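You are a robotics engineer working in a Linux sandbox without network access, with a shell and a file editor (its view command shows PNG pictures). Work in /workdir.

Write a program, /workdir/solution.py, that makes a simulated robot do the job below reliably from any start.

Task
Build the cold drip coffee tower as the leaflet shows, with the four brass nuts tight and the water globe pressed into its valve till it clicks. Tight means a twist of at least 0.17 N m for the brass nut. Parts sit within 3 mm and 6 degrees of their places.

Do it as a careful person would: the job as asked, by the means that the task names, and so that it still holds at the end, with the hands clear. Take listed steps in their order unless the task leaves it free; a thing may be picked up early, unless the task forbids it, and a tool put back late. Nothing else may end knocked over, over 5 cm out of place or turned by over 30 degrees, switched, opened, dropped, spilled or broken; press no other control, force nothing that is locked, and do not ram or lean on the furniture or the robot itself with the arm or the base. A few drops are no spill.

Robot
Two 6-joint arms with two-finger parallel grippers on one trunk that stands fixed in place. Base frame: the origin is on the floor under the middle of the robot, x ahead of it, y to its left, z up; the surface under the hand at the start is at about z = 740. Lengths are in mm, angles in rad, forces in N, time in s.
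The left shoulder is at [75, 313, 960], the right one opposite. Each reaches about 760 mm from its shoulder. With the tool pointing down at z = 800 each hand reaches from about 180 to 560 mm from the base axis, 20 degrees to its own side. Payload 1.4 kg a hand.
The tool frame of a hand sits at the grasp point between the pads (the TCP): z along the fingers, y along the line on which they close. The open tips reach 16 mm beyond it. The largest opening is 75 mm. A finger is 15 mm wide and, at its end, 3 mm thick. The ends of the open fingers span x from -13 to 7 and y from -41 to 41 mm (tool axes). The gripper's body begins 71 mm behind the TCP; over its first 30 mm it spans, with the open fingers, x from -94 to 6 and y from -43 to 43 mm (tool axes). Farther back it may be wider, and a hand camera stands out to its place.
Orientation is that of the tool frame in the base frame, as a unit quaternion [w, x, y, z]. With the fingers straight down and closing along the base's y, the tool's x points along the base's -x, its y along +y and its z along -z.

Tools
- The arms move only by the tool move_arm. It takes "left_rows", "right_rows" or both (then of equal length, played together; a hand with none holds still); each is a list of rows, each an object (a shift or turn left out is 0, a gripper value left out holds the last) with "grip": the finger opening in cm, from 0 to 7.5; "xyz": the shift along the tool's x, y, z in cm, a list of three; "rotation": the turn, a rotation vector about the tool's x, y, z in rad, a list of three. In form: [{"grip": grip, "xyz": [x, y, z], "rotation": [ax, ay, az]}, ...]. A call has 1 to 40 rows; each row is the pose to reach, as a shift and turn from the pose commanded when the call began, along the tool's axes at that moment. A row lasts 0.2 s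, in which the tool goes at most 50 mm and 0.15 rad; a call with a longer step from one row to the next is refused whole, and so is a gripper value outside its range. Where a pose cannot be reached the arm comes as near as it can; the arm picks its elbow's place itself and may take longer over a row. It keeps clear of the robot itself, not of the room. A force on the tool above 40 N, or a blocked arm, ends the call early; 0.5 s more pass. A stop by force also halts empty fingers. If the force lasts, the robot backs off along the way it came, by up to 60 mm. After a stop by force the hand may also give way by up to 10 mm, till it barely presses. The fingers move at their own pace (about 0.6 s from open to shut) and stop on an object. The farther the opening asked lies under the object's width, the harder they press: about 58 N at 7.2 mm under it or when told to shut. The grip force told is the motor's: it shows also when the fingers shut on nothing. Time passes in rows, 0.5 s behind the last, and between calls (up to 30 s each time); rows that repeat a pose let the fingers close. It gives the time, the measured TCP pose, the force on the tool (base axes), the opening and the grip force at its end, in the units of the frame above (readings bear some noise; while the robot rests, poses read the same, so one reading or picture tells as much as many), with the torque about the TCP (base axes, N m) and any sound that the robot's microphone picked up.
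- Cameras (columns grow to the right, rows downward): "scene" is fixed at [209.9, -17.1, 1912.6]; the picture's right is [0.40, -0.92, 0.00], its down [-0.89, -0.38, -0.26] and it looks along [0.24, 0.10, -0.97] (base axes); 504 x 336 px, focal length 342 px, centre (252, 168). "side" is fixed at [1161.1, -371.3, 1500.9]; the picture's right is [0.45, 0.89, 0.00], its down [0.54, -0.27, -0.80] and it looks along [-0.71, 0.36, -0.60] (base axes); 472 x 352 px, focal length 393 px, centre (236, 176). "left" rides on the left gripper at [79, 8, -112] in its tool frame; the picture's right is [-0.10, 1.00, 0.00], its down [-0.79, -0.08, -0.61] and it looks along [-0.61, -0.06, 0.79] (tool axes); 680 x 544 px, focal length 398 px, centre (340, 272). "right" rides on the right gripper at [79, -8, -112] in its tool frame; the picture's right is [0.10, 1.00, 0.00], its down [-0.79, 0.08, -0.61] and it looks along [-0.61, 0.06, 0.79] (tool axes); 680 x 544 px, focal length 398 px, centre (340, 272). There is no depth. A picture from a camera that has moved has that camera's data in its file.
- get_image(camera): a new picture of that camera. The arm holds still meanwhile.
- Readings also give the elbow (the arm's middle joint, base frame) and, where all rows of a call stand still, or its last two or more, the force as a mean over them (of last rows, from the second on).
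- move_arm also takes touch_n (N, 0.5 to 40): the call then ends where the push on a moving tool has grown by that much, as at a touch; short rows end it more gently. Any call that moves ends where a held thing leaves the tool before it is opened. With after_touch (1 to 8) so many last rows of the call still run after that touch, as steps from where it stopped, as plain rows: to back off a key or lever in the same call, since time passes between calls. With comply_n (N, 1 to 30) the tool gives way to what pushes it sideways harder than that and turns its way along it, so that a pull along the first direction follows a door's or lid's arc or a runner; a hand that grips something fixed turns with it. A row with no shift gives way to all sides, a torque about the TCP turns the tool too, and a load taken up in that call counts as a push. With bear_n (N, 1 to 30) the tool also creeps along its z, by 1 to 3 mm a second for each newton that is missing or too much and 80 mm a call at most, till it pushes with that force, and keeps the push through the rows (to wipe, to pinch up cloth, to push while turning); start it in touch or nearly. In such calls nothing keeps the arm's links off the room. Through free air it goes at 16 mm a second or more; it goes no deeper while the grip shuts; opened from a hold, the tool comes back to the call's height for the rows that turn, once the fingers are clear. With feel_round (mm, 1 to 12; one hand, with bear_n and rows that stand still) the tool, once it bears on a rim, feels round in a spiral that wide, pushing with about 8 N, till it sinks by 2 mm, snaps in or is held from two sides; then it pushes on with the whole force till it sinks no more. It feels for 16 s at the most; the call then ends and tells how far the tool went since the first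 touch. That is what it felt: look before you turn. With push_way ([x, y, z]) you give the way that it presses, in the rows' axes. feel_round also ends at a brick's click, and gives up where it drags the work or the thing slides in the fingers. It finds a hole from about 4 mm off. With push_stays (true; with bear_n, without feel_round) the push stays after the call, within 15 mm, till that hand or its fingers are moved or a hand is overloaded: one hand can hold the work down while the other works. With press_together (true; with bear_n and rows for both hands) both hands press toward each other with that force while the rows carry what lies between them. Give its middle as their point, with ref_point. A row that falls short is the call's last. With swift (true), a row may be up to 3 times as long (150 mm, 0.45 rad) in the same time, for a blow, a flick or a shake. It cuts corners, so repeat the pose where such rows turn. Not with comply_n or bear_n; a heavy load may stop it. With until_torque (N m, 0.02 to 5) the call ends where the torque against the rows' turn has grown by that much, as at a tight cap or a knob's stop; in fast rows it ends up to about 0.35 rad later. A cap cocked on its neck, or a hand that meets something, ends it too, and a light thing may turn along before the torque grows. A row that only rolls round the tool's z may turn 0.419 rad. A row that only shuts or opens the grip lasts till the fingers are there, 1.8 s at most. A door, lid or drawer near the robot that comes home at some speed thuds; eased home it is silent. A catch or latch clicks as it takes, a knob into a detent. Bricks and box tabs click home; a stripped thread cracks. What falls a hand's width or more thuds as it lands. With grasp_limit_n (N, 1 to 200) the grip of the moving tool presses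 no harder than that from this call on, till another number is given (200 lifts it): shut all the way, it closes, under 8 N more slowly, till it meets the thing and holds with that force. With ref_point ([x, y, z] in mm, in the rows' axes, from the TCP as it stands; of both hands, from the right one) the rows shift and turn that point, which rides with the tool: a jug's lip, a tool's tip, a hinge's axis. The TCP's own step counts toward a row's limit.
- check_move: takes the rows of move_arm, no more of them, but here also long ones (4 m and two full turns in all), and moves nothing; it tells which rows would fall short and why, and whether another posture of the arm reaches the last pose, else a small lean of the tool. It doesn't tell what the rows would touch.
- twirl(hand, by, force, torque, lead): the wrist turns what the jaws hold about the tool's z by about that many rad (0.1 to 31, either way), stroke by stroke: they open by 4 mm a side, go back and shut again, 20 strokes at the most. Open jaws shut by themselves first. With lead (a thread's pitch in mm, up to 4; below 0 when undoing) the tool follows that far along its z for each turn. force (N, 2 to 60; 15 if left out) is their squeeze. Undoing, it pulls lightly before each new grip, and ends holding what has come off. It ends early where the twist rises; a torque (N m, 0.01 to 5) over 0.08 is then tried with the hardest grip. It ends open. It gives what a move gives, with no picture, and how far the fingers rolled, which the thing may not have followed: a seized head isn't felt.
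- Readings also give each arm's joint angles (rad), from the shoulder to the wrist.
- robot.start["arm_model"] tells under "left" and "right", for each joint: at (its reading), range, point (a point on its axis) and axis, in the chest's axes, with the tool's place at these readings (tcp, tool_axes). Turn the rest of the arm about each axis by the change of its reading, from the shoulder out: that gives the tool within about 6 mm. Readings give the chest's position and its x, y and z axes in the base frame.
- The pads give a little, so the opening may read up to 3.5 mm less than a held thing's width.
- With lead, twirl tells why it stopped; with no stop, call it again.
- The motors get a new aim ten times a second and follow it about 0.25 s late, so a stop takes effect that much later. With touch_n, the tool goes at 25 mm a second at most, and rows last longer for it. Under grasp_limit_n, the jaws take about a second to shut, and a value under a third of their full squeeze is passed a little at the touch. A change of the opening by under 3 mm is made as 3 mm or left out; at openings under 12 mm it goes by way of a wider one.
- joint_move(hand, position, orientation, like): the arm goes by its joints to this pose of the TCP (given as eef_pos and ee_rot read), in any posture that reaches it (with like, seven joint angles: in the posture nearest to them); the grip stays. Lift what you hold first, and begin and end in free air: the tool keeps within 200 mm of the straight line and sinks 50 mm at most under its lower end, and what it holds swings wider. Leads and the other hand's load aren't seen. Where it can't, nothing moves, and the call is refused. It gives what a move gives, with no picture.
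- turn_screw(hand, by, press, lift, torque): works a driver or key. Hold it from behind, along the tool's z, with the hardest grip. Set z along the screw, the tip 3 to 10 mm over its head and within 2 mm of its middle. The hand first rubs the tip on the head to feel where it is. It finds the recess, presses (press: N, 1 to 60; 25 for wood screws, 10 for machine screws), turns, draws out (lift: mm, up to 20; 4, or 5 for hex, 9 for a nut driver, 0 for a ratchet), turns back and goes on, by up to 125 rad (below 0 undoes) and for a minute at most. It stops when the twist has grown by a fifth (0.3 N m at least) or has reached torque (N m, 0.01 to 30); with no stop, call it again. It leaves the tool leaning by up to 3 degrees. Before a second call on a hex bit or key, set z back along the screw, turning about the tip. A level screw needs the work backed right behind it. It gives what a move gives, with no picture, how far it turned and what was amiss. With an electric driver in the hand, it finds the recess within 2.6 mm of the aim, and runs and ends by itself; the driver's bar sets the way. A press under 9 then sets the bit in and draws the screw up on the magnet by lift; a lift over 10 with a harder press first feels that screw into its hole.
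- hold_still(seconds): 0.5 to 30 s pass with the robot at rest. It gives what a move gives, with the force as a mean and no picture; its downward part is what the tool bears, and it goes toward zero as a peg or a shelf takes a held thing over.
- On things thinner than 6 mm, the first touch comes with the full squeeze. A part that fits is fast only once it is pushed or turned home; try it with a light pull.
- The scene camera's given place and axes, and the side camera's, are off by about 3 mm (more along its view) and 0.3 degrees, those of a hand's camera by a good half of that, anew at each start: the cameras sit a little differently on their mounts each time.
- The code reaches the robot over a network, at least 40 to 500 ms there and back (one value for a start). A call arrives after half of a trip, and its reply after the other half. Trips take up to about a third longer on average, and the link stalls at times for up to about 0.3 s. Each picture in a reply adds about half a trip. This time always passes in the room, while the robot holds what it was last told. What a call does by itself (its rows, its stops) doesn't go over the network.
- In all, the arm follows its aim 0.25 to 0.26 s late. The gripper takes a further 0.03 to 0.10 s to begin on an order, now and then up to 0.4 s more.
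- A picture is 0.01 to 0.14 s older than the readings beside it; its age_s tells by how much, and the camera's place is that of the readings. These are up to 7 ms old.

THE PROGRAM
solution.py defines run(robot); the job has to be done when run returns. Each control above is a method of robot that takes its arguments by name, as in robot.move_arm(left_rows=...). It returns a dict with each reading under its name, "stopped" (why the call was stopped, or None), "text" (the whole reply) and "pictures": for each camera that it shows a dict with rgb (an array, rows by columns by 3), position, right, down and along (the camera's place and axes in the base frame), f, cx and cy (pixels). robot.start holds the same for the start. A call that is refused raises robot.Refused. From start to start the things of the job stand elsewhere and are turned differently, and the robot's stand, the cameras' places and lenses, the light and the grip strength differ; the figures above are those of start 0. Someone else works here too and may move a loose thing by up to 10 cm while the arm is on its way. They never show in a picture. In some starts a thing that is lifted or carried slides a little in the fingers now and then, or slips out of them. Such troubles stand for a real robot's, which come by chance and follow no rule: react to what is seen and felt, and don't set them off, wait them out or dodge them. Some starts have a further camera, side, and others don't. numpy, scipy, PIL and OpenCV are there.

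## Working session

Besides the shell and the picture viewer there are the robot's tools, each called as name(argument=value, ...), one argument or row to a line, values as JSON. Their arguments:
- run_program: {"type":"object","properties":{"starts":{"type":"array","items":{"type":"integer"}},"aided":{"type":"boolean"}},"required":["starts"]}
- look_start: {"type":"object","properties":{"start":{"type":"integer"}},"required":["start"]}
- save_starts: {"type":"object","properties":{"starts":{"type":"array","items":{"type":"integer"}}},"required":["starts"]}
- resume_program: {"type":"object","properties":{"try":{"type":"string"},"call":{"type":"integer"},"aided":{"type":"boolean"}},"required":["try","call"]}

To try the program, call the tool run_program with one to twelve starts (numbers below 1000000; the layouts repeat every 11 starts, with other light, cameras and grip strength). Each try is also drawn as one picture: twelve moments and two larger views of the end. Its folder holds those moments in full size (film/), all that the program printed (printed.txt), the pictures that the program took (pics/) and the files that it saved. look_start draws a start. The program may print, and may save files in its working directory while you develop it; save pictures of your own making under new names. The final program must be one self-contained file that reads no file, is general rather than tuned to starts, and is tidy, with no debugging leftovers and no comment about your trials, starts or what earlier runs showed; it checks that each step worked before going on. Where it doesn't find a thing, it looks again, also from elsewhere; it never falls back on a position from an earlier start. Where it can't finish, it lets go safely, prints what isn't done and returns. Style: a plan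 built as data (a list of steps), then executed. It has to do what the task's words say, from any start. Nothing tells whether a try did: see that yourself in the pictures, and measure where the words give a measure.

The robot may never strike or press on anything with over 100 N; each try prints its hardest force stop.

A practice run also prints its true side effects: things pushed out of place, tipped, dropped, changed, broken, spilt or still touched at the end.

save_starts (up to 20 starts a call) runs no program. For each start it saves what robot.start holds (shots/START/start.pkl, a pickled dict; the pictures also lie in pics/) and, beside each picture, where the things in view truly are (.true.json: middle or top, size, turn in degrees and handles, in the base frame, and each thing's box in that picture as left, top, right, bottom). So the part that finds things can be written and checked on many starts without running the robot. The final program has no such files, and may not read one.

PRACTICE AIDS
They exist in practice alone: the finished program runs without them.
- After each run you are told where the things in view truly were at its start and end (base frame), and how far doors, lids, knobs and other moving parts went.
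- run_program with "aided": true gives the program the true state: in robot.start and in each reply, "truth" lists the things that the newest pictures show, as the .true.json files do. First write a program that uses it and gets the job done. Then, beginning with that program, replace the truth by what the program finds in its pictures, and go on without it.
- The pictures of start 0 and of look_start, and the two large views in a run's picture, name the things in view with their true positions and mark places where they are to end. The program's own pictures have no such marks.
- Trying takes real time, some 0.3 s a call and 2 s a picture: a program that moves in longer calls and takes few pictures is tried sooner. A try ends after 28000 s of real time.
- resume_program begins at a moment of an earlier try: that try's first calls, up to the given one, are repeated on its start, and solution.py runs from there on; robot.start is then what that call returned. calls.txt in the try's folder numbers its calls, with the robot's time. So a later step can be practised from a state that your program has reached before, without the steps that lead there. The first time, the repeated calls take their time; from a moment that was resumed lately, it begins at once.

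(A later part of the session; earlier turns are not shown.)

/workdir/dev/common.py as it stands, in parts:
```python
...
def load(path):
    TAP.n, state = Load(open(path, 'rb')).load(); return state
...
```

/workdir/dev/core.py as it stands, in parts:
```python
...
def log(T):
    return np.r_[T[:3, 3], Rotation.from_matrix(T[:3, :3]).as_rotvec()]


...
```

```bash
cd /workdir/dev && cat > calls.py <<'E'
import sys
from an import *
np.set_printoptions(precision=1,suppress=True)
L=pickle.load(open(f'/workdir/runs/{sys.argv[1]}/log.pkl','rb'))
for n,name,k,r in L[int(sys.argv[2])-1:int(sys.argv[3])]:
    if name=='get_image': print(n,'pic',k['camera'],r.get('clock'));continue
    s=k.get('hand') or ('left' if 'left_rows' in k else 'right');R=Rotation.from_quat(np.roll(r[s+'_ee_rot'],-1)).as_matrix()
    print(n,name[:5],s[0],len(k.get(s+'_rows',[])),r['clock'],np.array(r[s+'_eef_pos']),'tilt',round(np.degrees(np.arccos(-R[2,2]))),'w',r[s+'_gripper_width'],'gf',r[s+'_grip_force'],np.array(r[s+'_ft_force']),(r['stopped'] or '')[:60],r.get('heard',''))
E
python3 calls.py 023_start8 594 600;python3 calls.py 023_start8 616 622; echo; python3 calls.py 023_start10 574 580; echo;  python3 calls.py 023_start7 594 614; echo; python3 calls.py 023_start2 500 506; echo;  python3 calls.py 023_start5 59 62;  python3 calls.py 023_start7 50 53
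```

```text
594 move_ l 10 1378.4 [632.  181.8 762.2] tilt 39 w 58.0 gf 0.0 [-2.2  1.1  0. ]  
595 move_ l 10 1381.2 [632.5 182.5 762.2] tilt 39 w 58.0 gf 0.0 [-5.2  0.7  0.5]  
596 move_ l 3 1382.6 [631.7 182.5 762.1] tilt 39 w 40.9 gf 58.0 [ 1.  -0.3 -0.5]  
597 move_ l 11 1385.7 [628.3 183.4 794.3] tilt 37 w 40.9 gf 57.4 [ 0.8  0.  -4.5]  
598 move_ r 31 1394.3 [ 226.  -493.2 1016.6] tilt 20 w 32.5 gf 0.1 [ 0.3 -0.3 -1.6]  
599 move_ l 28 1397.7 [621.7 180.  893.1] tilt 39 w 0.0 gf 39.8 [-0.6  0.2 -3.5] stopped in row 4 (left hand): the held thing left the tool;  
600 pic left None
616 move_ l 10 1428.2 [620.9 183.1 762.5] tilt 46 w 57.4 gf 0.1 [ 4.2 -1.3 -0.1]  
617 move_ l 10 1431.0 [621.4 184.7 762.2] tilt 46 w 57.4 gf 0.0 [ 1.1 -0.4  1.4]  
618 move_ l 3 1432.4 [621.3 184.5 762.3] tilt 46 w 40.9 gf 57.9 [-0.4 -0.8  0.2]  
619 move_ l 12 1435.6 [618.2 184.9 795. ] tilt 45 w 40.9 gf 57.8 [ 0.   1.2 -3.8]  
620 move_ l 26 1443.6 [ 424.6   11.1 1062.2] tilt 45 w 39.4 gf 49.1 [ 2.  -0.8 -0.6]  
621 pic left None
622 move_ r 23 1450.5 [ 417.9 -149.2 1099.1] tilt 70 w 32.5 gf 0.1 [-0.7 -1.3  0.1]  

574 move_ l 10 1238.6 [586.9 351.6 756.8] tilt 37 w 58.1 gf 0.3 [-3.   0.3  1.2]  
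575 move_ l 10 1241.4 [586.6 350.7 757. ] tilt 37 w 58.1 gf 0.3 [-2.2 -0.7 -0.1]  
576 move_ l 3 1242.8 [586.8 351.1 757.2] tilt 37 w 41.0 gf 53.4 [-0.5  0.1  1.2]  
577 move_ l 12 1246.0 [583.2 350.5 790.3] tilt 36 w 41.0 gf 53.1 [-0.1  0.7 -4.5]  
578 move_ r 31 1253.0 [ 222.1 -499.4 1022.9] tilt 21 w 32.5 gf 0.1 [ 0.5 -0.2 -1.8]  
579 move_ l 26 1256.3 [570.2 197.1 966.7] tilt 36 w 0.0 gf 41.0 [-1.   0.1 -2.9] stopped in row 9 (left hand): the held thing left the tool;  
580 pic left None

594 move_ l 10 1332.8 [566.9 184.1 751.7] tilt 35 w 58.0 gf 0.0 [ 1.1 -0.8 -1.7]  
595 move_ l 10 1335.7 [566.8 183.5 751.5] tilt 34 w 58.0 gf 0.1 [0.1 0.3 0.4]  
596 move_ l 3 1337.6 [566.7 184.  751.7] tilt 34 w 40.8 gf 58.1 [-3.2  0.8 -0.7]  
597 move_ l 12 1340.8 [566.3 185.2 788.4] tilt 34 w 40.8 gf 58.1 [-0.3 -0.5 -4.9]  
598 move_ l 29 1348.7 [ 402.    -3.8 1059.5] tilt 35 w 39.2 gf 48.0 [-5.   4.6 -6.8]  
599 pic left None
600 move_ r 10 1353.3 [ 332.3 -125.1 1100.9] tilt 66 w 32.0 gf 0.0 [3.2 0.9 1.3]  
601 pic right None
602 pic left None
603 pic right None
604 pic scene None
605 pic side None
606 move_ l 3 1357.4 [ 402.    -4.1 1060. ] tilt 35 w 39.2 gf 48.1 [-0.6  1.5 -2.5]  
607 move_ r 25 1363.2 [ 219.4 -511.7 1021.6] tilt 23 w 32.0 gf 0.0 [-1.   2.  -3.1]  
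608 move_ l 29 1369.9 [ 221.4  487.6 1018.4] tilt 18 w 38.8 gf 47.6 [2.  0.5 0.1]  
609 pic scene None
610 pic scene None
611 move_ r 27 1379.0 [ 465.3 -212.8  827.6] tilt 55 w 32.0 gf 0.1 [0.3 0.2 1.5]  
612 pic right None
613 move_ l 31 1383.6 [ 409.4  377.8 1096.4] tilt 30 w 0.0 gf 44.7 [ 0.8  1.2 -0.1] stopped in row 13 (left hand): the held thing left the tool; thud
614 pic left None

500 pic left None
501 move_ l 6 1076.6 [545.2 170.7 770.8] tilt 41 w 58.1 gf 0.0 [-0.9  0.3  2.4]  
502 move_ l 3 1078.0 [545.3 170.9 771.7] tilt 41 w 40.6 gf 51.7 [ 1.2 -0.9 -0.1]  
503 move_ l 12 1081.2 [544.3 172.  808.4] tilt 41 w 40.4 gf 51.5 [-0.1 -1.  -3.9]  
504 move_ l 31 1089.5 [ 397.6  -25.2 1078.8] tilt 42 w 38.6 gf 50.8 [2.4 0.  0.9]  
505 pic left None
506 pic right None

59 move_ r 6 123.0 [400.4 -59.2 757.5] tilt 13 w 38.2 gf 0.0 [1.  0.  1.7]  
60 move_ r 3 124.1 [400.8 -59.4 757.7] tilt 13 w 22.8 gf 58.2 [0.7 0.4 0.5]  
61 move_ r 6 125.9 [400.3 -60.2 772.7] tilt 13 w 22.8 gf 58.6 [-0.9 -0.7 -3.2]  
62 move_ r 17 129.8 [ 438.8 -331.2  775.7] tilt 14 w 0.0 gf 42.7 [-0.5 -0.6  0.4] stopped in row 17 (right hand): the held thing left the tool 
50 move_ r 10 120.9 [343.8  12.3 766. ] tilt 20 w 38.4 gf 0.0 [-0.8 -1.   1.3]  
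51 move_ r 3 122.3 [344.   12.4 766.2] tilt 20 w 22.8 gf 58.1 [-1.2 -1.4  1.8]  
52 move_ r 6 124.4 [342.4   9.7 777.4] tilt 20 w 22.8 gf 58.2 [-0.6  0.3 -3. ]  
53 move_ r 25 128.2 [ 366.7 -123.5  820.7] tilt 19 w 0.0 gf 40.5 [ 1.1  1.  -1.5] stopped in row 14 (right hand): the held thing left the tool 
```

```bash
cd /workdir && grep -n "fit nut" runs/023_start11/out.txt runs/023_start5/out.txt | head -4; grep -v "shelf ok\|pillar ok\|rack ok\|base ok" runs/023_start11/out.txt | sed -n '/fit nut/,$p' | grep -v '^  File\|^    [^ ]\|^Traceback\|Trouble:\|^ *[~^]*$' | sed 's/  */ /g;s/\[ /[/g' | uniq | head -40 | cut -c1-140
```

```text
runs/023_start11/out.txt:803:[427 t888] fit nut right 0.71 44.0
runs/023_start11/out.txt:924:[502 t1067] fit nut left 1.12 51.0
runs/023_start11/out.txt:1036:[561 t1204] fit nut right 0.78 51.0
runs/023_start11/out.txt:1081:[578 t1234] fit nut right 0.8 44.0
[427 t888] fit nut right 0.71 44.0
 right nut ok 0.47 s4 n56 d[1.7 0.6 0.2]
 right nut ok 0.48 s1 n56 d[0.2 -0. 0.1]
[433 t904] pick miss [0.75 -0.37 -0.26] [0.05 0.36 0.12]
[434 t905] closed 22.7 [0.24 -0.4 -0.3 ] [0.05 0.3 0.11]
[435 t907] lifted 22.7 [0.1 0. -2.8]
 right nut ok 0.58 s2 n50 d[-0.4 0.4 0.9]
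 left nut ok 0.64 s0 n56 d[0. -0. -0.2]
 left nut ok 0.57 s0 n46 d[-0.3 -0.1 -0.3]
 right nut ok 0.60 s0 n50 d[-0.1 0. 0. ]
[444 t932] aligned [-1.61 0.11 7.45] [-0.01 -0.01 0.22]
[448 t942] gap [0.67 1.27 0.57] [0.37 -0.09 0. ] [5.1 4.1 2.6]
[449 t945] gap [0.76 1.12 -0.39] [0.24 -0.06 -0.14] [-3.9 -2.2 -3.8]
[450 t946] gap [0.84 1.04 0.34] [0.31 -0. -0.12] [0.3 1.3 0.3]
 right nut ok 0.69 s0 n56 d[-0.4 -0.4 0.9]
 left nut ok 0.81 s1 n60 d[0.1 0.1 -0.4]
[454 t949] placed nut [0.03 -0.12 0.5 ] [-0.18 0.05 0.09]
[454 t949] swing left 58.0 0.9
 left nut ok 0.67 s0 n55 d[-0.2 0.2 0.2]
[457 t961] thread [-0.05 0.03 129.02] [-0.75 5.38 27.31]
 left shelf NO 0.17 s13 n147 d[0.5 -1. 3.3]
 left nut NO 0.41 s1 n44 d[0.1 -0.5 1.2]
nut 1: the nut is not where it should be
[469 t1004] MISHAP
 scene base NO 0.44 s7 n339 d[-13.2 19. 0.1]
[472 t1013] guess nut [509.43 -10.21 1023.07]
 right shelf NO 0.24 s3 n159 d[-0.4 8.1 -1.4]
 right nut ok 0.48 s6 n56 d[-5.4 -5.8 11.4]
[474 t1020] swing right 58.0 0.95
 right shelf NO 0.29 s10 n167 d[-7.9 6.3 -1.3]
 right nut NO 0.38 s1 n55 d[-2.7 0.6 0.8]
nut 1: the nut is not where it should be
[480 t1024] MISHAP
[483 t1032] guess nut [508.58 0.21 1033. ]
 left nut NO 0.24 s4 n64 d[-4. -1.8 -8.6]
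 left shelf NO 0.11 s0 n68 d[0.1 0.6 -0.3]
 left nut NO 0.23 s2 n56 d[2.7 3.4 2.9]
[487 t1043] guess nut [492.5 -50. 740. ]
 right base NO 0.07 s1 n239 d[1. -0.9 -0.6]
 right dark pillar NO 0.28 s5 n173 d[-3.3 -0.6 -0.7]
```

```bash
cd /workdir && grep -v "shelf ok\|pillar ok\|rack ok\|base ok" runs/023_start5/out.txt | sed -n '/fit nut/,$p' | grep -v '^  File\|^    [^ ]\|^Traceback\|Trouble:\|^ *[~^]*$' | sed 's/  */ /g;s/\[ /[/g' | uniq | head -36 | cut -c1-140
```

```text
[586 t1147] fit nut left 0.75 44.0
 left nut ok 0.52 s3 n56 d[0.6 -0.7 0.2]
 left nut ok 0.52 s1 n56 d[0.1 -0. 0.1]
[591 t1161] pick miss [-0.84 0.87 -1.12] [-0.09 0.07 -0.19]
[595 t1170] closed 22.7 [-2.43 0.78 -0.03] [0.11 -0.48 -0.04]
[596 t1172] lifted 22.7 [-0.4 1.2 -4.6]
 left nut ok 0.56 s1 n54 d[-0.4 0.3 0.5]
 right nut ok 0.71 s0 n49 d[0.3 -0.2 -0.1]
 right nut ok 0.70 s1 n49 d[-0.4 0.1 -0.4]
 left pale pillar NO 
 left nut ok 0.56 s1 n54 d[-0.1 0. 0.1]
[607 t1204] aligned [-0.53 -1.46 4.57] [-0.26 0.67 -0.01]
[610 t1212] gap [0.47 0.72 0.14] [0.09 -0.07 0.04] [4.9 -3.5 2.9]
[611 t1214] gap [0.14 -0.82 -0.58] [0.04 -0.03 0.07] [-2.7 2. -1.3]
[612 t1215] gap [0.3 -1.03 -0.17] [-0.02 -0.11 0. ] [-1. 0.5 -1.7]
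 left nut ok 0.63 s0 n56 d[-0.3 0.3 -0.3]
 right nut ok 0.72 s0 n57 d[0.3 -0.2 -0.1]
[616 t1218] placed nut [0.04 0.07 -0.41] [0. 0.06 -0.06]
[616 t1218] swing left 58.0 0.95
 left nut ok 0.61 s0 n55 d[-0. 0.1 -0. ]
[619 t1227] thread [-0.02 0.01 127.97] [-0.82 -0.14 26.45]
 left shelf NO 0.14 s2 n159 d[0.8 -0.5 0.4]
 left nut NO 0.22 s9 n44 d[0.5 -0.5 4.9]
nut 1: the nut is not where it should be
[631 t1269] MISHAP
 scene base NO 0.34 s4 n324 d[-17.2 1.6 0.1]
[634 t1277] guess nut [524.18 10.77 1021.86]
 left shelf NO 0.15 s5 n123 d[-4.4 15.6 -1.4]
 left nut NO 0.33 s5 n36 d[-13.3 1.5 -8.5]
 left shelf NO 0.19 s4 n120 d[-16.1 3.2 -0.5]
 left nut NO 0.26 s5 n47 d[4.6 21.9 -5.1]
[638 t1287] guess nut [560. 12.5 740. ]
 left dark pillar NO 0.19 s11 n210 d[23.6 23.2 -0. ]
 left pale pillar NO 0.21 s7 n56 d[23.2 4.4 0.2]
 left base NO 0.12 s6 n165 d[15.7 -13. 0.1]
 left shelf NO 0.15 s2 n62 d[-7.5 -6.9 0.3]
```

```bash
cd /workdir && ls && wc -l src/*.py && ls dev
```

```text
dev
pics
runs
shots
solution.py
src
start0
v
  158 src/a_geom.py
  122 src/b_shape.py
  165 src/c_parts.py
  190 src/d_view.py
  164 src/e_world.py
  247 src/f_arm.py
  104 src/g_room.py
  145 src/h_find.py
  238 src/i_hand.py
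  143 src/j_base.py
   93 src/k_nuts.py
   58 src/z_plan.py
 1827 total
__pycache__
an.py
build.py
cal.py
calls.py
common.py
core.py
drops.py
dry.py
err.pkl
err2.pkl
fake.py
g.sh
geo.py
ins.py
kin.py
kin0.py
ld.py
m.py
o.sh
r.sh
rec.py
replay.py
s.py
slid.py
t.py
t2.py
tunes.py
vis.py
x1.py
x2.py
x3.py
x4.py
x5.py
x6.py
x7.py
x8.py
x9.py
```

```bash
cd /workdir && cat src/a_geom.py src/b_shape.py src/c_parts.py
```

```text
"""Builds the cold drip coffee tower.

Every part is known by its shape and is tracked by its edges in the pictures. One Kalman filter
holds the places of the parts together with the errors of the arms and cameras, so each look
also calibrates the hand that took it. PLAN, at the end of the file, lists the leaflet's steps.
Lengths are in mm and angles in rad; a pose is a 4 x 4 matrix.
"""
import contextlib
import itertools
from collections import Counter
from dataclasses import dataclass

import cv2
import numpy as np
from scipy.spatial import ConvexHull
from scipy.spatial.distance import cdist
from scipy.spatial.transform import Rotation

TABLE = 740.0
UP = np.array([0.0, 0.0, 1.0])


class Trouble(Exception):
    """A step did not come out as it should."""


# ---------------------------------------------------------------------------------- geometry

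def rx(a):
    c, s = np.cos(a), np.sin(a)
    return np.array([[1, 0, 0], [0, c, -s], [0, s, c]])


def ry(a):
    c, s = np.cos(a), np.sin(a)
    return np.array([[c, 0, s], [0, 1, 0], [-s, 0, c]])


def rz(a):
    c, s = np.cos(a), np.sin(a)
    return np.array([[c, -s, 0], [s, c, 0], [0, 0, 1]])


def pose(R, p):
    T = np.zeros((4, 4))
    T[:3, :3], T[:3, 3], T[3, 3] = R, p, 1
    return T


def at(x, y, z, yaw=0.0):
    return pose(rz(yaw), (x, y, z))


def inv(T):
    return pose(T[:3, :3].T, -T[:3, :3].T @ T[:3, 3])


def exp(x):
    """The pose of a shift and a rotation vector."""
    return pose(cv2.Rodrigues(np.array(x[3:], float))[0], x[:3])


def log(T):
    return np.r_[T[:3, 3], Rotation.from_matrix(T[:3, :3]).as_rotvec()]


def adjoint(T):
    """Carries a small shift and turn from the frame T into the frame that T is given in."""
    R, p = T[:3, :3], T[:3, 3]
    return np.block([[R, np.cross(p, R.T).T], [np.zeros((3, 3)), R]])


def apply(T, points):
    return np.asarray(points) @ T[:3, :3].T + T[:3, 3]


def shifted(T, by):
    return pose(T[:3, :3], T[:3, 3] + by)


def unit(v):
    return v / np.maximum(np.linalg.norm(v, axis=-1, keepdims=True), 1e-9)


def wrap(a, period=2 * np.pi):
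    return (a + period / 2) % period - period / 2


def yaw_of(T):
    return np.arctan2(T[1, 0] - T[0, 1], T[0, 0] + T[1, 1])


def lean_of(T):
    return np.arccos(np.clip(T[2, 2], -1, 1))


def hand_pose(point, heading, tilt):
    """A hand with level jaws whose fingers lean from straight down towards the heading."""
    return pose(rz(heading) @ ry(np.pi - tilt), point)


# -------------------------------------------------------------------------------- kinematics

SIDE = {"left": -1.0, "right": 1.0}
JOINT_LOW = np.array([-2.583, -1.536, 0.035, -1.536, 0.035, -2.059])
JOINT_HIGH = np.array([3.019, 2.059, 3.054, 1.536, 3.107, 2.059])
UPPER_ARM, FOREARM, WRIST, HAND = 264.0, np.array([-60.0, 0, 245]), 74.0, np.array([44.0, 0, 166.3])


def shoulder(side):
    return np.array([60.0, -300 * SIDE[side], 960.0])


def frames(side, q):
    """The frames of the six links, each at its joint, and of the tool."""
    s, out = SIDE[side], []
    R, p = np.eye(3), shoulder(side)
    for step, turn in (((0, 0, 0), rz(s * q[0])), ((20, 0, 0), ry(q[1])), ((0, 0, UPPER_ARM), ry(q[2])),
                       (FOREARM, ry(q[3])), ((0, 0, WRIST), rx(s * (q[4] - np.pi / 2))),
                       ((0, 0, 0), rz(s * q[5])), (HAND, np.eye(3))):
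        p, R = p + R @ step, R @ turn
        out.append(pose(R, p))
    return out


def forward(side, q):
    return frames(side, q)[-1]


def axes(side, F):
    """The directions of the joints' axes, given the links' frames."""
    s = SIDE[side]
    return np.array([s * F[0][:3, 2], F[1][:3, 1], F[2][:3, 1], F[3][:3, 1], s * F[4][:3, 0], s * F[5][:3, 2]])


def screws(side, q):
    """How the tool moves with each joint, as columns of shift (at the origin) and turn."""
    F = frames(side, q)
    return np.c_[np.cross([T[:3, 3] for T in F[:6]], axes(side, F)), axes(side, F)].T


def inverse(side, T):
    """The joints for a tool pose, and the room (rad) that they leave to their limits and to full stretch."""
    s, fore = SIDE[side], np.linalg.norm(FOREARM)
    wrist = T[:3, 3] - T[:3, :3] @ HAND - shoulder(side)
    swing = np.arctan2(wrist[1], wrist[0])
    M = rz(-swing) @ T[:3, :3]
    pitch = wrap(np.arctan2(M[0, 2], M[2, 2]) - 2.1) + 2.1
    out, up = np.hypot(wrist[0], wrist[1]) - 20 - WRIST * np.sin(pitch), wrist[2] - WRIST * np.cos(pitch)
    cosine = (out ** 2 + up ** 2 - UPPER_ARM ** 2 - fore ** 2) / (2 * UPPER_ARM * fore)
    bend = np.arccos(np.clip(cosine, -1, 1))
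    q2 = np.arctan2(out, up) - np.arctan2(fore * np.sin(bend), UPPER_ARM + fore * np.cos(bend))
    q3 = bend + np.arctan2(-FOREARM[0], FOREARM[2])
    q = np.array([s * swing, q2, q3, pitch - q2 - q3, np.pi / 2 - s * np.arcsin(np.clip(M[1, 2], -1, 1)),
                  s * np.arctan2(M[1, 0], M[1, 1])])
    return q, min(np.min(q - JOINT_LOW), np.min(JOINT_HIGH - q), 1.2 * (0.99 - cosine))


# ------------------------------------------------------------------------------------ shapes

def circle(r, z, n=36):
    a = np.arange(n) * 2 * np.pi / n
    return np.c_[r * np.cos(a), r * np.sin(a), np.full(n, float(z))]


def rectangle(a, b, z, r=0.0):
    """The corners of an a by b rectangle at height z, rounded with radius r."""
    return np.array([[sx * (a / 2 - r) + r * np.cos(t + k * np.pi / 2), sy * (b / 2 - r) + r * np.sin(t + k * np.pi / 2), z]
                     for k, (sx, sy) in enumerate(((1, 1), (-1, 1), (-1, -1), (1, -1)))
                     for t in (np.linspace(0, np.pi / 2, 5) if r else [0])])


def fence(a, b, z=0.0):
    """Points all along the sides of an a by b rectangle."""
    corners = rectangle(a, b, z)
    return np.vstack([np.linspace(p, q, 5)[1:] for p, q in zip(corners, np.roll(corners, 1, 0))])


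def square(a, z):
    return rectangle(a, a, z)


def lathe(*profile, n=36):
    """The corners of a turned part whose profile is given as radius, height, radius, height ..."""
    return np.vstack([circle(r, z, n) for r, z in zip(profile[::2], profile[1::2])])


def box(x, y, z):
    return np.array(list(itertools.product(x, y, z)), float)


class Solid:
    """A convex lump: its faces as planes, a ball around it, and points spread over its skin."""

    def __init__(self, corners, opaque=True):
        self.hull, self.opaque = ConvexHull(corners), opaque
        planes = self.hull.equations
        self.planes = planes[np.unique(np.round(planes, 3), axis=0, return_index=True)[1]]
        self.middle = (corners.min(0) + corners.max(0)) / 2
        self.radius = np.linalg.norm(corners - self.middle, axis=1).max()

    def skin(self, spacing):
        points = [self.hull.points[self.hull.vertices]]
        for corners in self.hull.points[self.hull.simplices]:
            n = int(np.linalg.norm(corners - np.roll(corners, 1, 0), axis=1).max() / spacing * 2) + 1
            points.append(np.array([(i, j, n - i - j) for i in range(n + 1) for j in range(n + 1 - i)]) @ corners / n)
        points = np.vstack(points)
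        return points[np.unique(np.round(points / spacing), axis=0, return_index=True)[1]]

    def distance(self, points):
        """A lower bound of each point's distance; negative inside."""
        return (points @ self.planes[:, :3].T + self.planes[:, 3]).max(-1)

    def hides(self, eye, points):
        towards = (points - eye) @ self.planes[:, :3].T
        t = -(self.planes[:, :3] @ eye + self.planes[:, 3] + 0.5) / np.where(np.abs(towards) < 1e-9, 1e-9, towards)
        return np.where(towards < 0, t, 0).max(1) < np.where(towards >= 0, t, 1).min(1)


class Shape:
    """Convex solids, and samples along the edges that a camera can find.

    A sample is a point, its edge's direction, the normals of the two faces that meet there, and
    whether the edge is a crease, which shows also where it is not part of the outline.
    """

    def __init__(self, step=3.0, spacing=9.0):
        self.step, self.spacing, self.edges, self.solids, self._skin = step, spacing, np.zeros((0, 13)), [], None
        self.paints, self.period = [], 0.0

    def edge(self, a, b, first=UP, second=UP, crease=True):
        n = max(1, round(np.linalg.norm(b - a) / self.step))
        samples = [np.r_[a + (b - a) * (i + 0.5) / n, unit(b - a), first, second, crease] for i in range(n)]
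        self.edges = np.vstack([self.edges] + samples)
        return self

    def rim(self, loop, facing=UP):
        """A closed edge that is seen from one side; from all sides if it faces nowhere."""
        for a, b in zip(loop, np.roll(loop, -1, 0)):
            self.edge(a, b, facing, facing)
        return self

    def lump(self, *loops, opaque=True):
        """A solid whose edges are not looked for."""
        self.solids.append(Solid(np.vstack(loops), opaque))
        return self

    def outline(self, *loops, creases=True, where=lambda a, b: True):
        hull = ConvexHull(np.vstack(loops))
        normals = hull.equations[:, :3]
        for i, corners in enumerate(hull.simplices):
            for k, j in enumerate(hull.neighbors[i]):
                a, b = hull.points[np.delete(corners, k)]
                if j > i and normals[i] @ normals[j] < 0.99999 and where(a, b):
                    self.edge(a, b, normals[i], normals[j], creases and normals[i] @ normals[j] < 0.8)
        return self

    def solid(self, *loops, opaque=True, **options):
        return self.lump(*loops, opaque=opaque).outline(*loops, **options)

    def paint(self, colour, *points):
        """Level points at which a colour shows from above."""
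        self.paints.append((colour, np.vstack(points)))
        return self

    def repeats(self, period):
        """The turn after which the shape looks the same; it is 0 for a round one."""
        self.period = period
        return self

    def skin(self):
        if self._skin is None:
            self._skin = np.vstack([solid.skin(self.spacing) for solid in self.solids])
        return self._skin


def upright_edges(a, b):
    return abs(a[2] - b[2]) > 0.1


# ------------------------------------------------------------------------------------- parts
# A part's origin is the middle of the face on which it rests.

CORNERS = [np.array([x, y, 0.0]) for x in (70, -70) for y in (45, -45)]
SLOTS = (75, 25, -25, -75)

# Mean and spread of the logarithms of brightness, red over green and blue over green, against the table's.
COLOURS = {"table": ((-0.08, 0.0, 0.0), (0.22, 0.04, 0.04)), "stone": ((-0.4, 0.08, 0.18), (0.25, 0.05, 0.05)),
           "brown": ((-0.5, 0.39, -0.1), (0.35, 0.06, 0.07)), "wood": ((-0.05, 0.25, -0.17), (0.22, 0.05, 0.08)),
           "brass": ((-0.3, 0.33, -0.8), (0.5, 0.13, 0.27)), "amber": ((-0.45, 0.22, -0.27), (0.22, 0.07, 0.13)),
           "white": ((0.45, 0.11, 0.11), (0.15, 0.05, 0.05)), "glass": ((0.07, 0.02, 0.11), (0.15, 0.04, 0.035))}


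def base_shape():
    shape = Shape().solid(rectangle(174, 124, 0, 5.75), rectangle(174, 124, 24, 5.75))
    shape.outline(lathe(45.15, 24, 45.15, 30.25)).rim(circle(40.05, 24))
    for corner in CORNERS:
        shape.rim(square(11.1, 23.5) + corner)
    return shape.paint("stone", fence(160, 110, 24), circle(25, 24, 6)).paint("table", fence(200, 150)).repeats(np.pi)


def shelf_shape():
    shape = Shape().solid(rectangle(170, 120, 0, 6), rectangle(170, 120, 12, 6)).rim(circle(22.1, 12))
    for corner in CORNERS:
        shape.rim(square(14.75, 12) + corner)
    shape.paint("brown", fence(160, 110, 12), circle(32, 12, 8)).paint("table", circle(10, 0, 6))
    return shape.paint("table", fence(186, 136)).repeats(np.pi)


def dark_pillar_shape():
    shape = Shape().solid(square(20, 0), square(20, 120))
    shape.solid(square(11, 120), square(11, 143), square(6.5, 146))
    return shape.solid(square(11, 0), square(11, -11), square(6.5, -14)).repeats(np.pi / 2)


def pale_pillar_shape():
    shape = Shape().solid(square(20, 0), square(20, 110))
    return shape.solid(square(11, 110), square(11, 118)).solid(lathe(3, 118, 3, 132, n=12)).repeats(np.pi / 2)


def pillar_rack_shape():
    shape = Shape().solid(rectangle(190, 90, 0, 6), rectangle(190, 90, 19, 6))
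    shape.paint("wood", fence(180, 80, 19)).paint("table", fence(224, 124)).paint("wood", box(SLOTS, (25,), (115,)))
    return shape.paint("brown", box(SLOTS, (-25,), (100,))).paint("brown", box(SLOTS, (-25,), (140,))).repeats(2 * np.pi)


def glass_rack_shape():
    shape = Shape().solid(rectangle(244, 72, 0, 6), rectangle(244, 72, 40, 6))
    shape.paint("wood", box((-114, -45, -25, 25), (-29, 29), (40,))).paint("brass", circle(19, 46, 8))
    return shape.paint("glass", circle(35, 78, 12) + (82, 0, 0)).paint("table", fence(280, 110)).repeats(2 * np.pi)


def vessel(body, neck, top, creases, opaque):
    """A turned glass body with a straight neck of that radius up to its top."""
    shape = Shape().solid(lathe(*body), creases=creases, opaque=opaque)
    return shape.solid(lathe(neck, body[-1], neck, top), creases=False, opaque=False, where=upright_edges).rim(circle(neck, top), 0 * UP)


def carafe_shape():
    shape = vessel((37.8, 0, 39, 1.2, 39, 44.2, 23, 67), 23, 90.3, creases=False, opaque=True)
    return shape.paint("amber", circle(31, 40, 12), circle(12, 40, 4)).paint("table", circle(54, 35, 12))


def globe_shape():
    shape = vessel((13.2, 0, 39, 19.5, 39, 51, 26, 68.5), 26, 84.5, creases=True, opaque=False)
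    return shape.lump(lathe(12, 0, 12, -18), opaque=False)


def cup_shape():
    shape = Shape().solid(lathe(27.25, 0, 27.25, 62.3), creases=False, opaque=False, where=upright_edges)
    shape.rim(circle(27.25, 62.3), 0 * UP).solid(lathe(27.5, 44.3, 27.5, 56.3))
    return shape.lump(lathe(19, 0, 19, -10, 4, -30), opaque=False)


def filter_shape():
    shape = Shape().solid(lathe(24, 0, 24, 4)).solid(lathe(2.5, 4, 2.5, 62, n=12)).solid(lathe(7.1, 62, 7.1, 74, 5.1, 76, n=16))
    return shape.paint("white", circle(16, 4, 12)).paint("table", circle(32, 0, 12))


def valve_shape():
    shape = Shape().solid(lathe(25, 0, 25, 4)).solid(lathe(17, 4, 17, 22)).lump(lathe(19, 0, 19, -10, 4, -28))
    return shape.solid(apply(pose(ry(np.pi / 2), (0, 0, 13.7)), lathe(4.7, 24.3, 4.7, 29.2, n=16))).repeats(2 * np.pi)


def lid_shape():
    shape = Shape().solid(lathe(28.2, 8, 28.2, 12.5)).solid(lathe(8, 12.5, 8, 30.2, 6, 32.2, n=20)).solid(lathe(20.5, 0, 20.5, 8))
    return shape.paint("brown", circle(21, 12, 12)).paint("brass", circle(3, 26, 4)).paint("table", circle(38, 6, 12))


def nut_shape():
    shape = Shape(step=2.0).solid(lathe(11.9, 0, 11.9, 10.4)).lump(lathe(9, 10.4, 7, 13.5, 2, 15.5))
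    return shape.paint("brass", circle(7, 9, 8)).paint("table", circle(22, 4, 12))


@dataclass
class Kind:
    """What is known of a kind of part.

    A grip is a point of the part, the point of the tool that goes there, and the hand's heading in
    the part's frame; width is the part's width there and play the room left beside each finger.
    Entry is how far above its seat the part first meets what takes it, and push the force that
    seats it; one that snaps in needs far more. Least is the share of its edges that a picture must show.
    """
    shape: Shape
    weight: float = 0.0
    width: float = 0.0
    grips: tuple = ()
    tilts: tuple = (16, 23, 30, 37, 44, 51)
    play: float = 9.0
    entry: float = 0.0
    push: float = 2.0
    landmark: bool = False
    least: float = 0.45
    snaps: bool = False


TIPS, PADS = np.array([2.0, 0, 12]), np.array([-2.0, 0, 3])
STEEP = (23, 30, 37, 44, 51, 58, 65, 72, 80, 88)

KINDS = {
    "base": Kind(base_shape(), landmark=True),
    "pillar rack": Kind(pillar_rack_shape(), landmark=True),
    "glass rack": Kind(glass_rack_shape(), landmark=True),
    "carafe": Kind(carafe_shape(), 1.2, 46, [((0, 0, 77), TIPS, 0)], entry=6.3, least=0.4),
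    "dark pillar": Kind(dark_pillar_shape(), 0.35, 20, [((0, 0, z), PADS, 0) for z in (95, 108)], STEEP, 6.5, 14, 4, True),
    "pale pillar": Kind(pale_pillar_shape(), 0.3, 20, [((0, 0, z), PADS, 0) for z in (84, 97)], STEEP, 6.5, 14, 4, True),
    "shelf": Kind(shelf_shape(), 1.6, 40, [((0, y, 8), TIPS, 0) for y in (-40, 40)], entry=26, push=3, landmark=True),
    "cup": Kind(cup_shape(), 0.7, 55, [((0, 0, 50), PADS, 0)], STEEP, entry=30),
    "filter": Kind(filter_shape(), 0.3, 14, [((0, 0, 68), TIPS, 0)], entry=58, push=1),
    "nut": Kind(nut_shape(), 0.4, 24, [((0, 0, 7.7), TIPS, 0)], play=7, entry=3.4),
    "valve": Kind(valve_shape(), 1.5, 46, [((6, 0, 13), TIPS, a) for a in (np.pi / 2, -np.pi / 2)], STEEP, 4.5, 28),
    "globe": Kind(globe_shape(), 1.5, 52, [((0, 0, 78), PADS, 0)], STEEP[3:], entry=18, least=0.38, snaps=True),
    "lid": Kind(lid_shape(), 0.4, 16, [((0, 0, 22), TIPS, 0)], (40, 44, 48, 52, 56), entry=8),
}


def finger_shape(s):
    """A finger of the shut hand in the tool frame; s is the sign of its side."""
    def cut(z, back, thick):
        return box((back, 4), (0, s * thick), (z,))
    shape = Shape().lump(cut(16.5, -4, 2.5), cut(-8, -19, 9))
    return shape.lump(cut(-8, -19, 9), cut(-44, -51, 23), cut(-58, -68, 27)).lump(cut(-56, -72, 27), cut(-68, -92, 27))


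def palm_shape(side):
    shape = Shape(spacing=14.0).lump(box((-94, 6), (-43, 43), (-62, -84))).lump(box((-92, -70), (-15, 15), (-84, -112)))
    shape.lump(apply(mount(side), box((-13, 13), (-13, 13), (-25, -1))), opaque=False)
    return shape.lump(lathe(29, -84, 29, -190, n=12) + (-44, 0, 0)).lump(box((70, -20), (-10, 10), (-116, -126)), opaque=False)


def wrist_shape():
    return Shape(spacing=24.0).lump(box((-105, 35), (-36, 36), (40, 106))).lump(box((-36, 36), (-45, 45), (-36, 40)))


def link_shape(start, end):
    return Shape(spacing=30.0).lump(box((-38, 38), (-42, 42), (-36, 36)) + start, box((-34, 34), (-40, 40), (0,)) + end)


def mount(side):
    """Where a hand's camera sits in the tool frame."""
    s = SIDE[side]
    R = np.array([[0.098 * s, 0.995, 0], [-0.787, 0.077 * s, -0.612], [-0.609, 0.06 * s, 0.791]]).T
    return pose(Rotation.from_matrix(R).as_matrix(), (79, -7.6 * s, -112))
```

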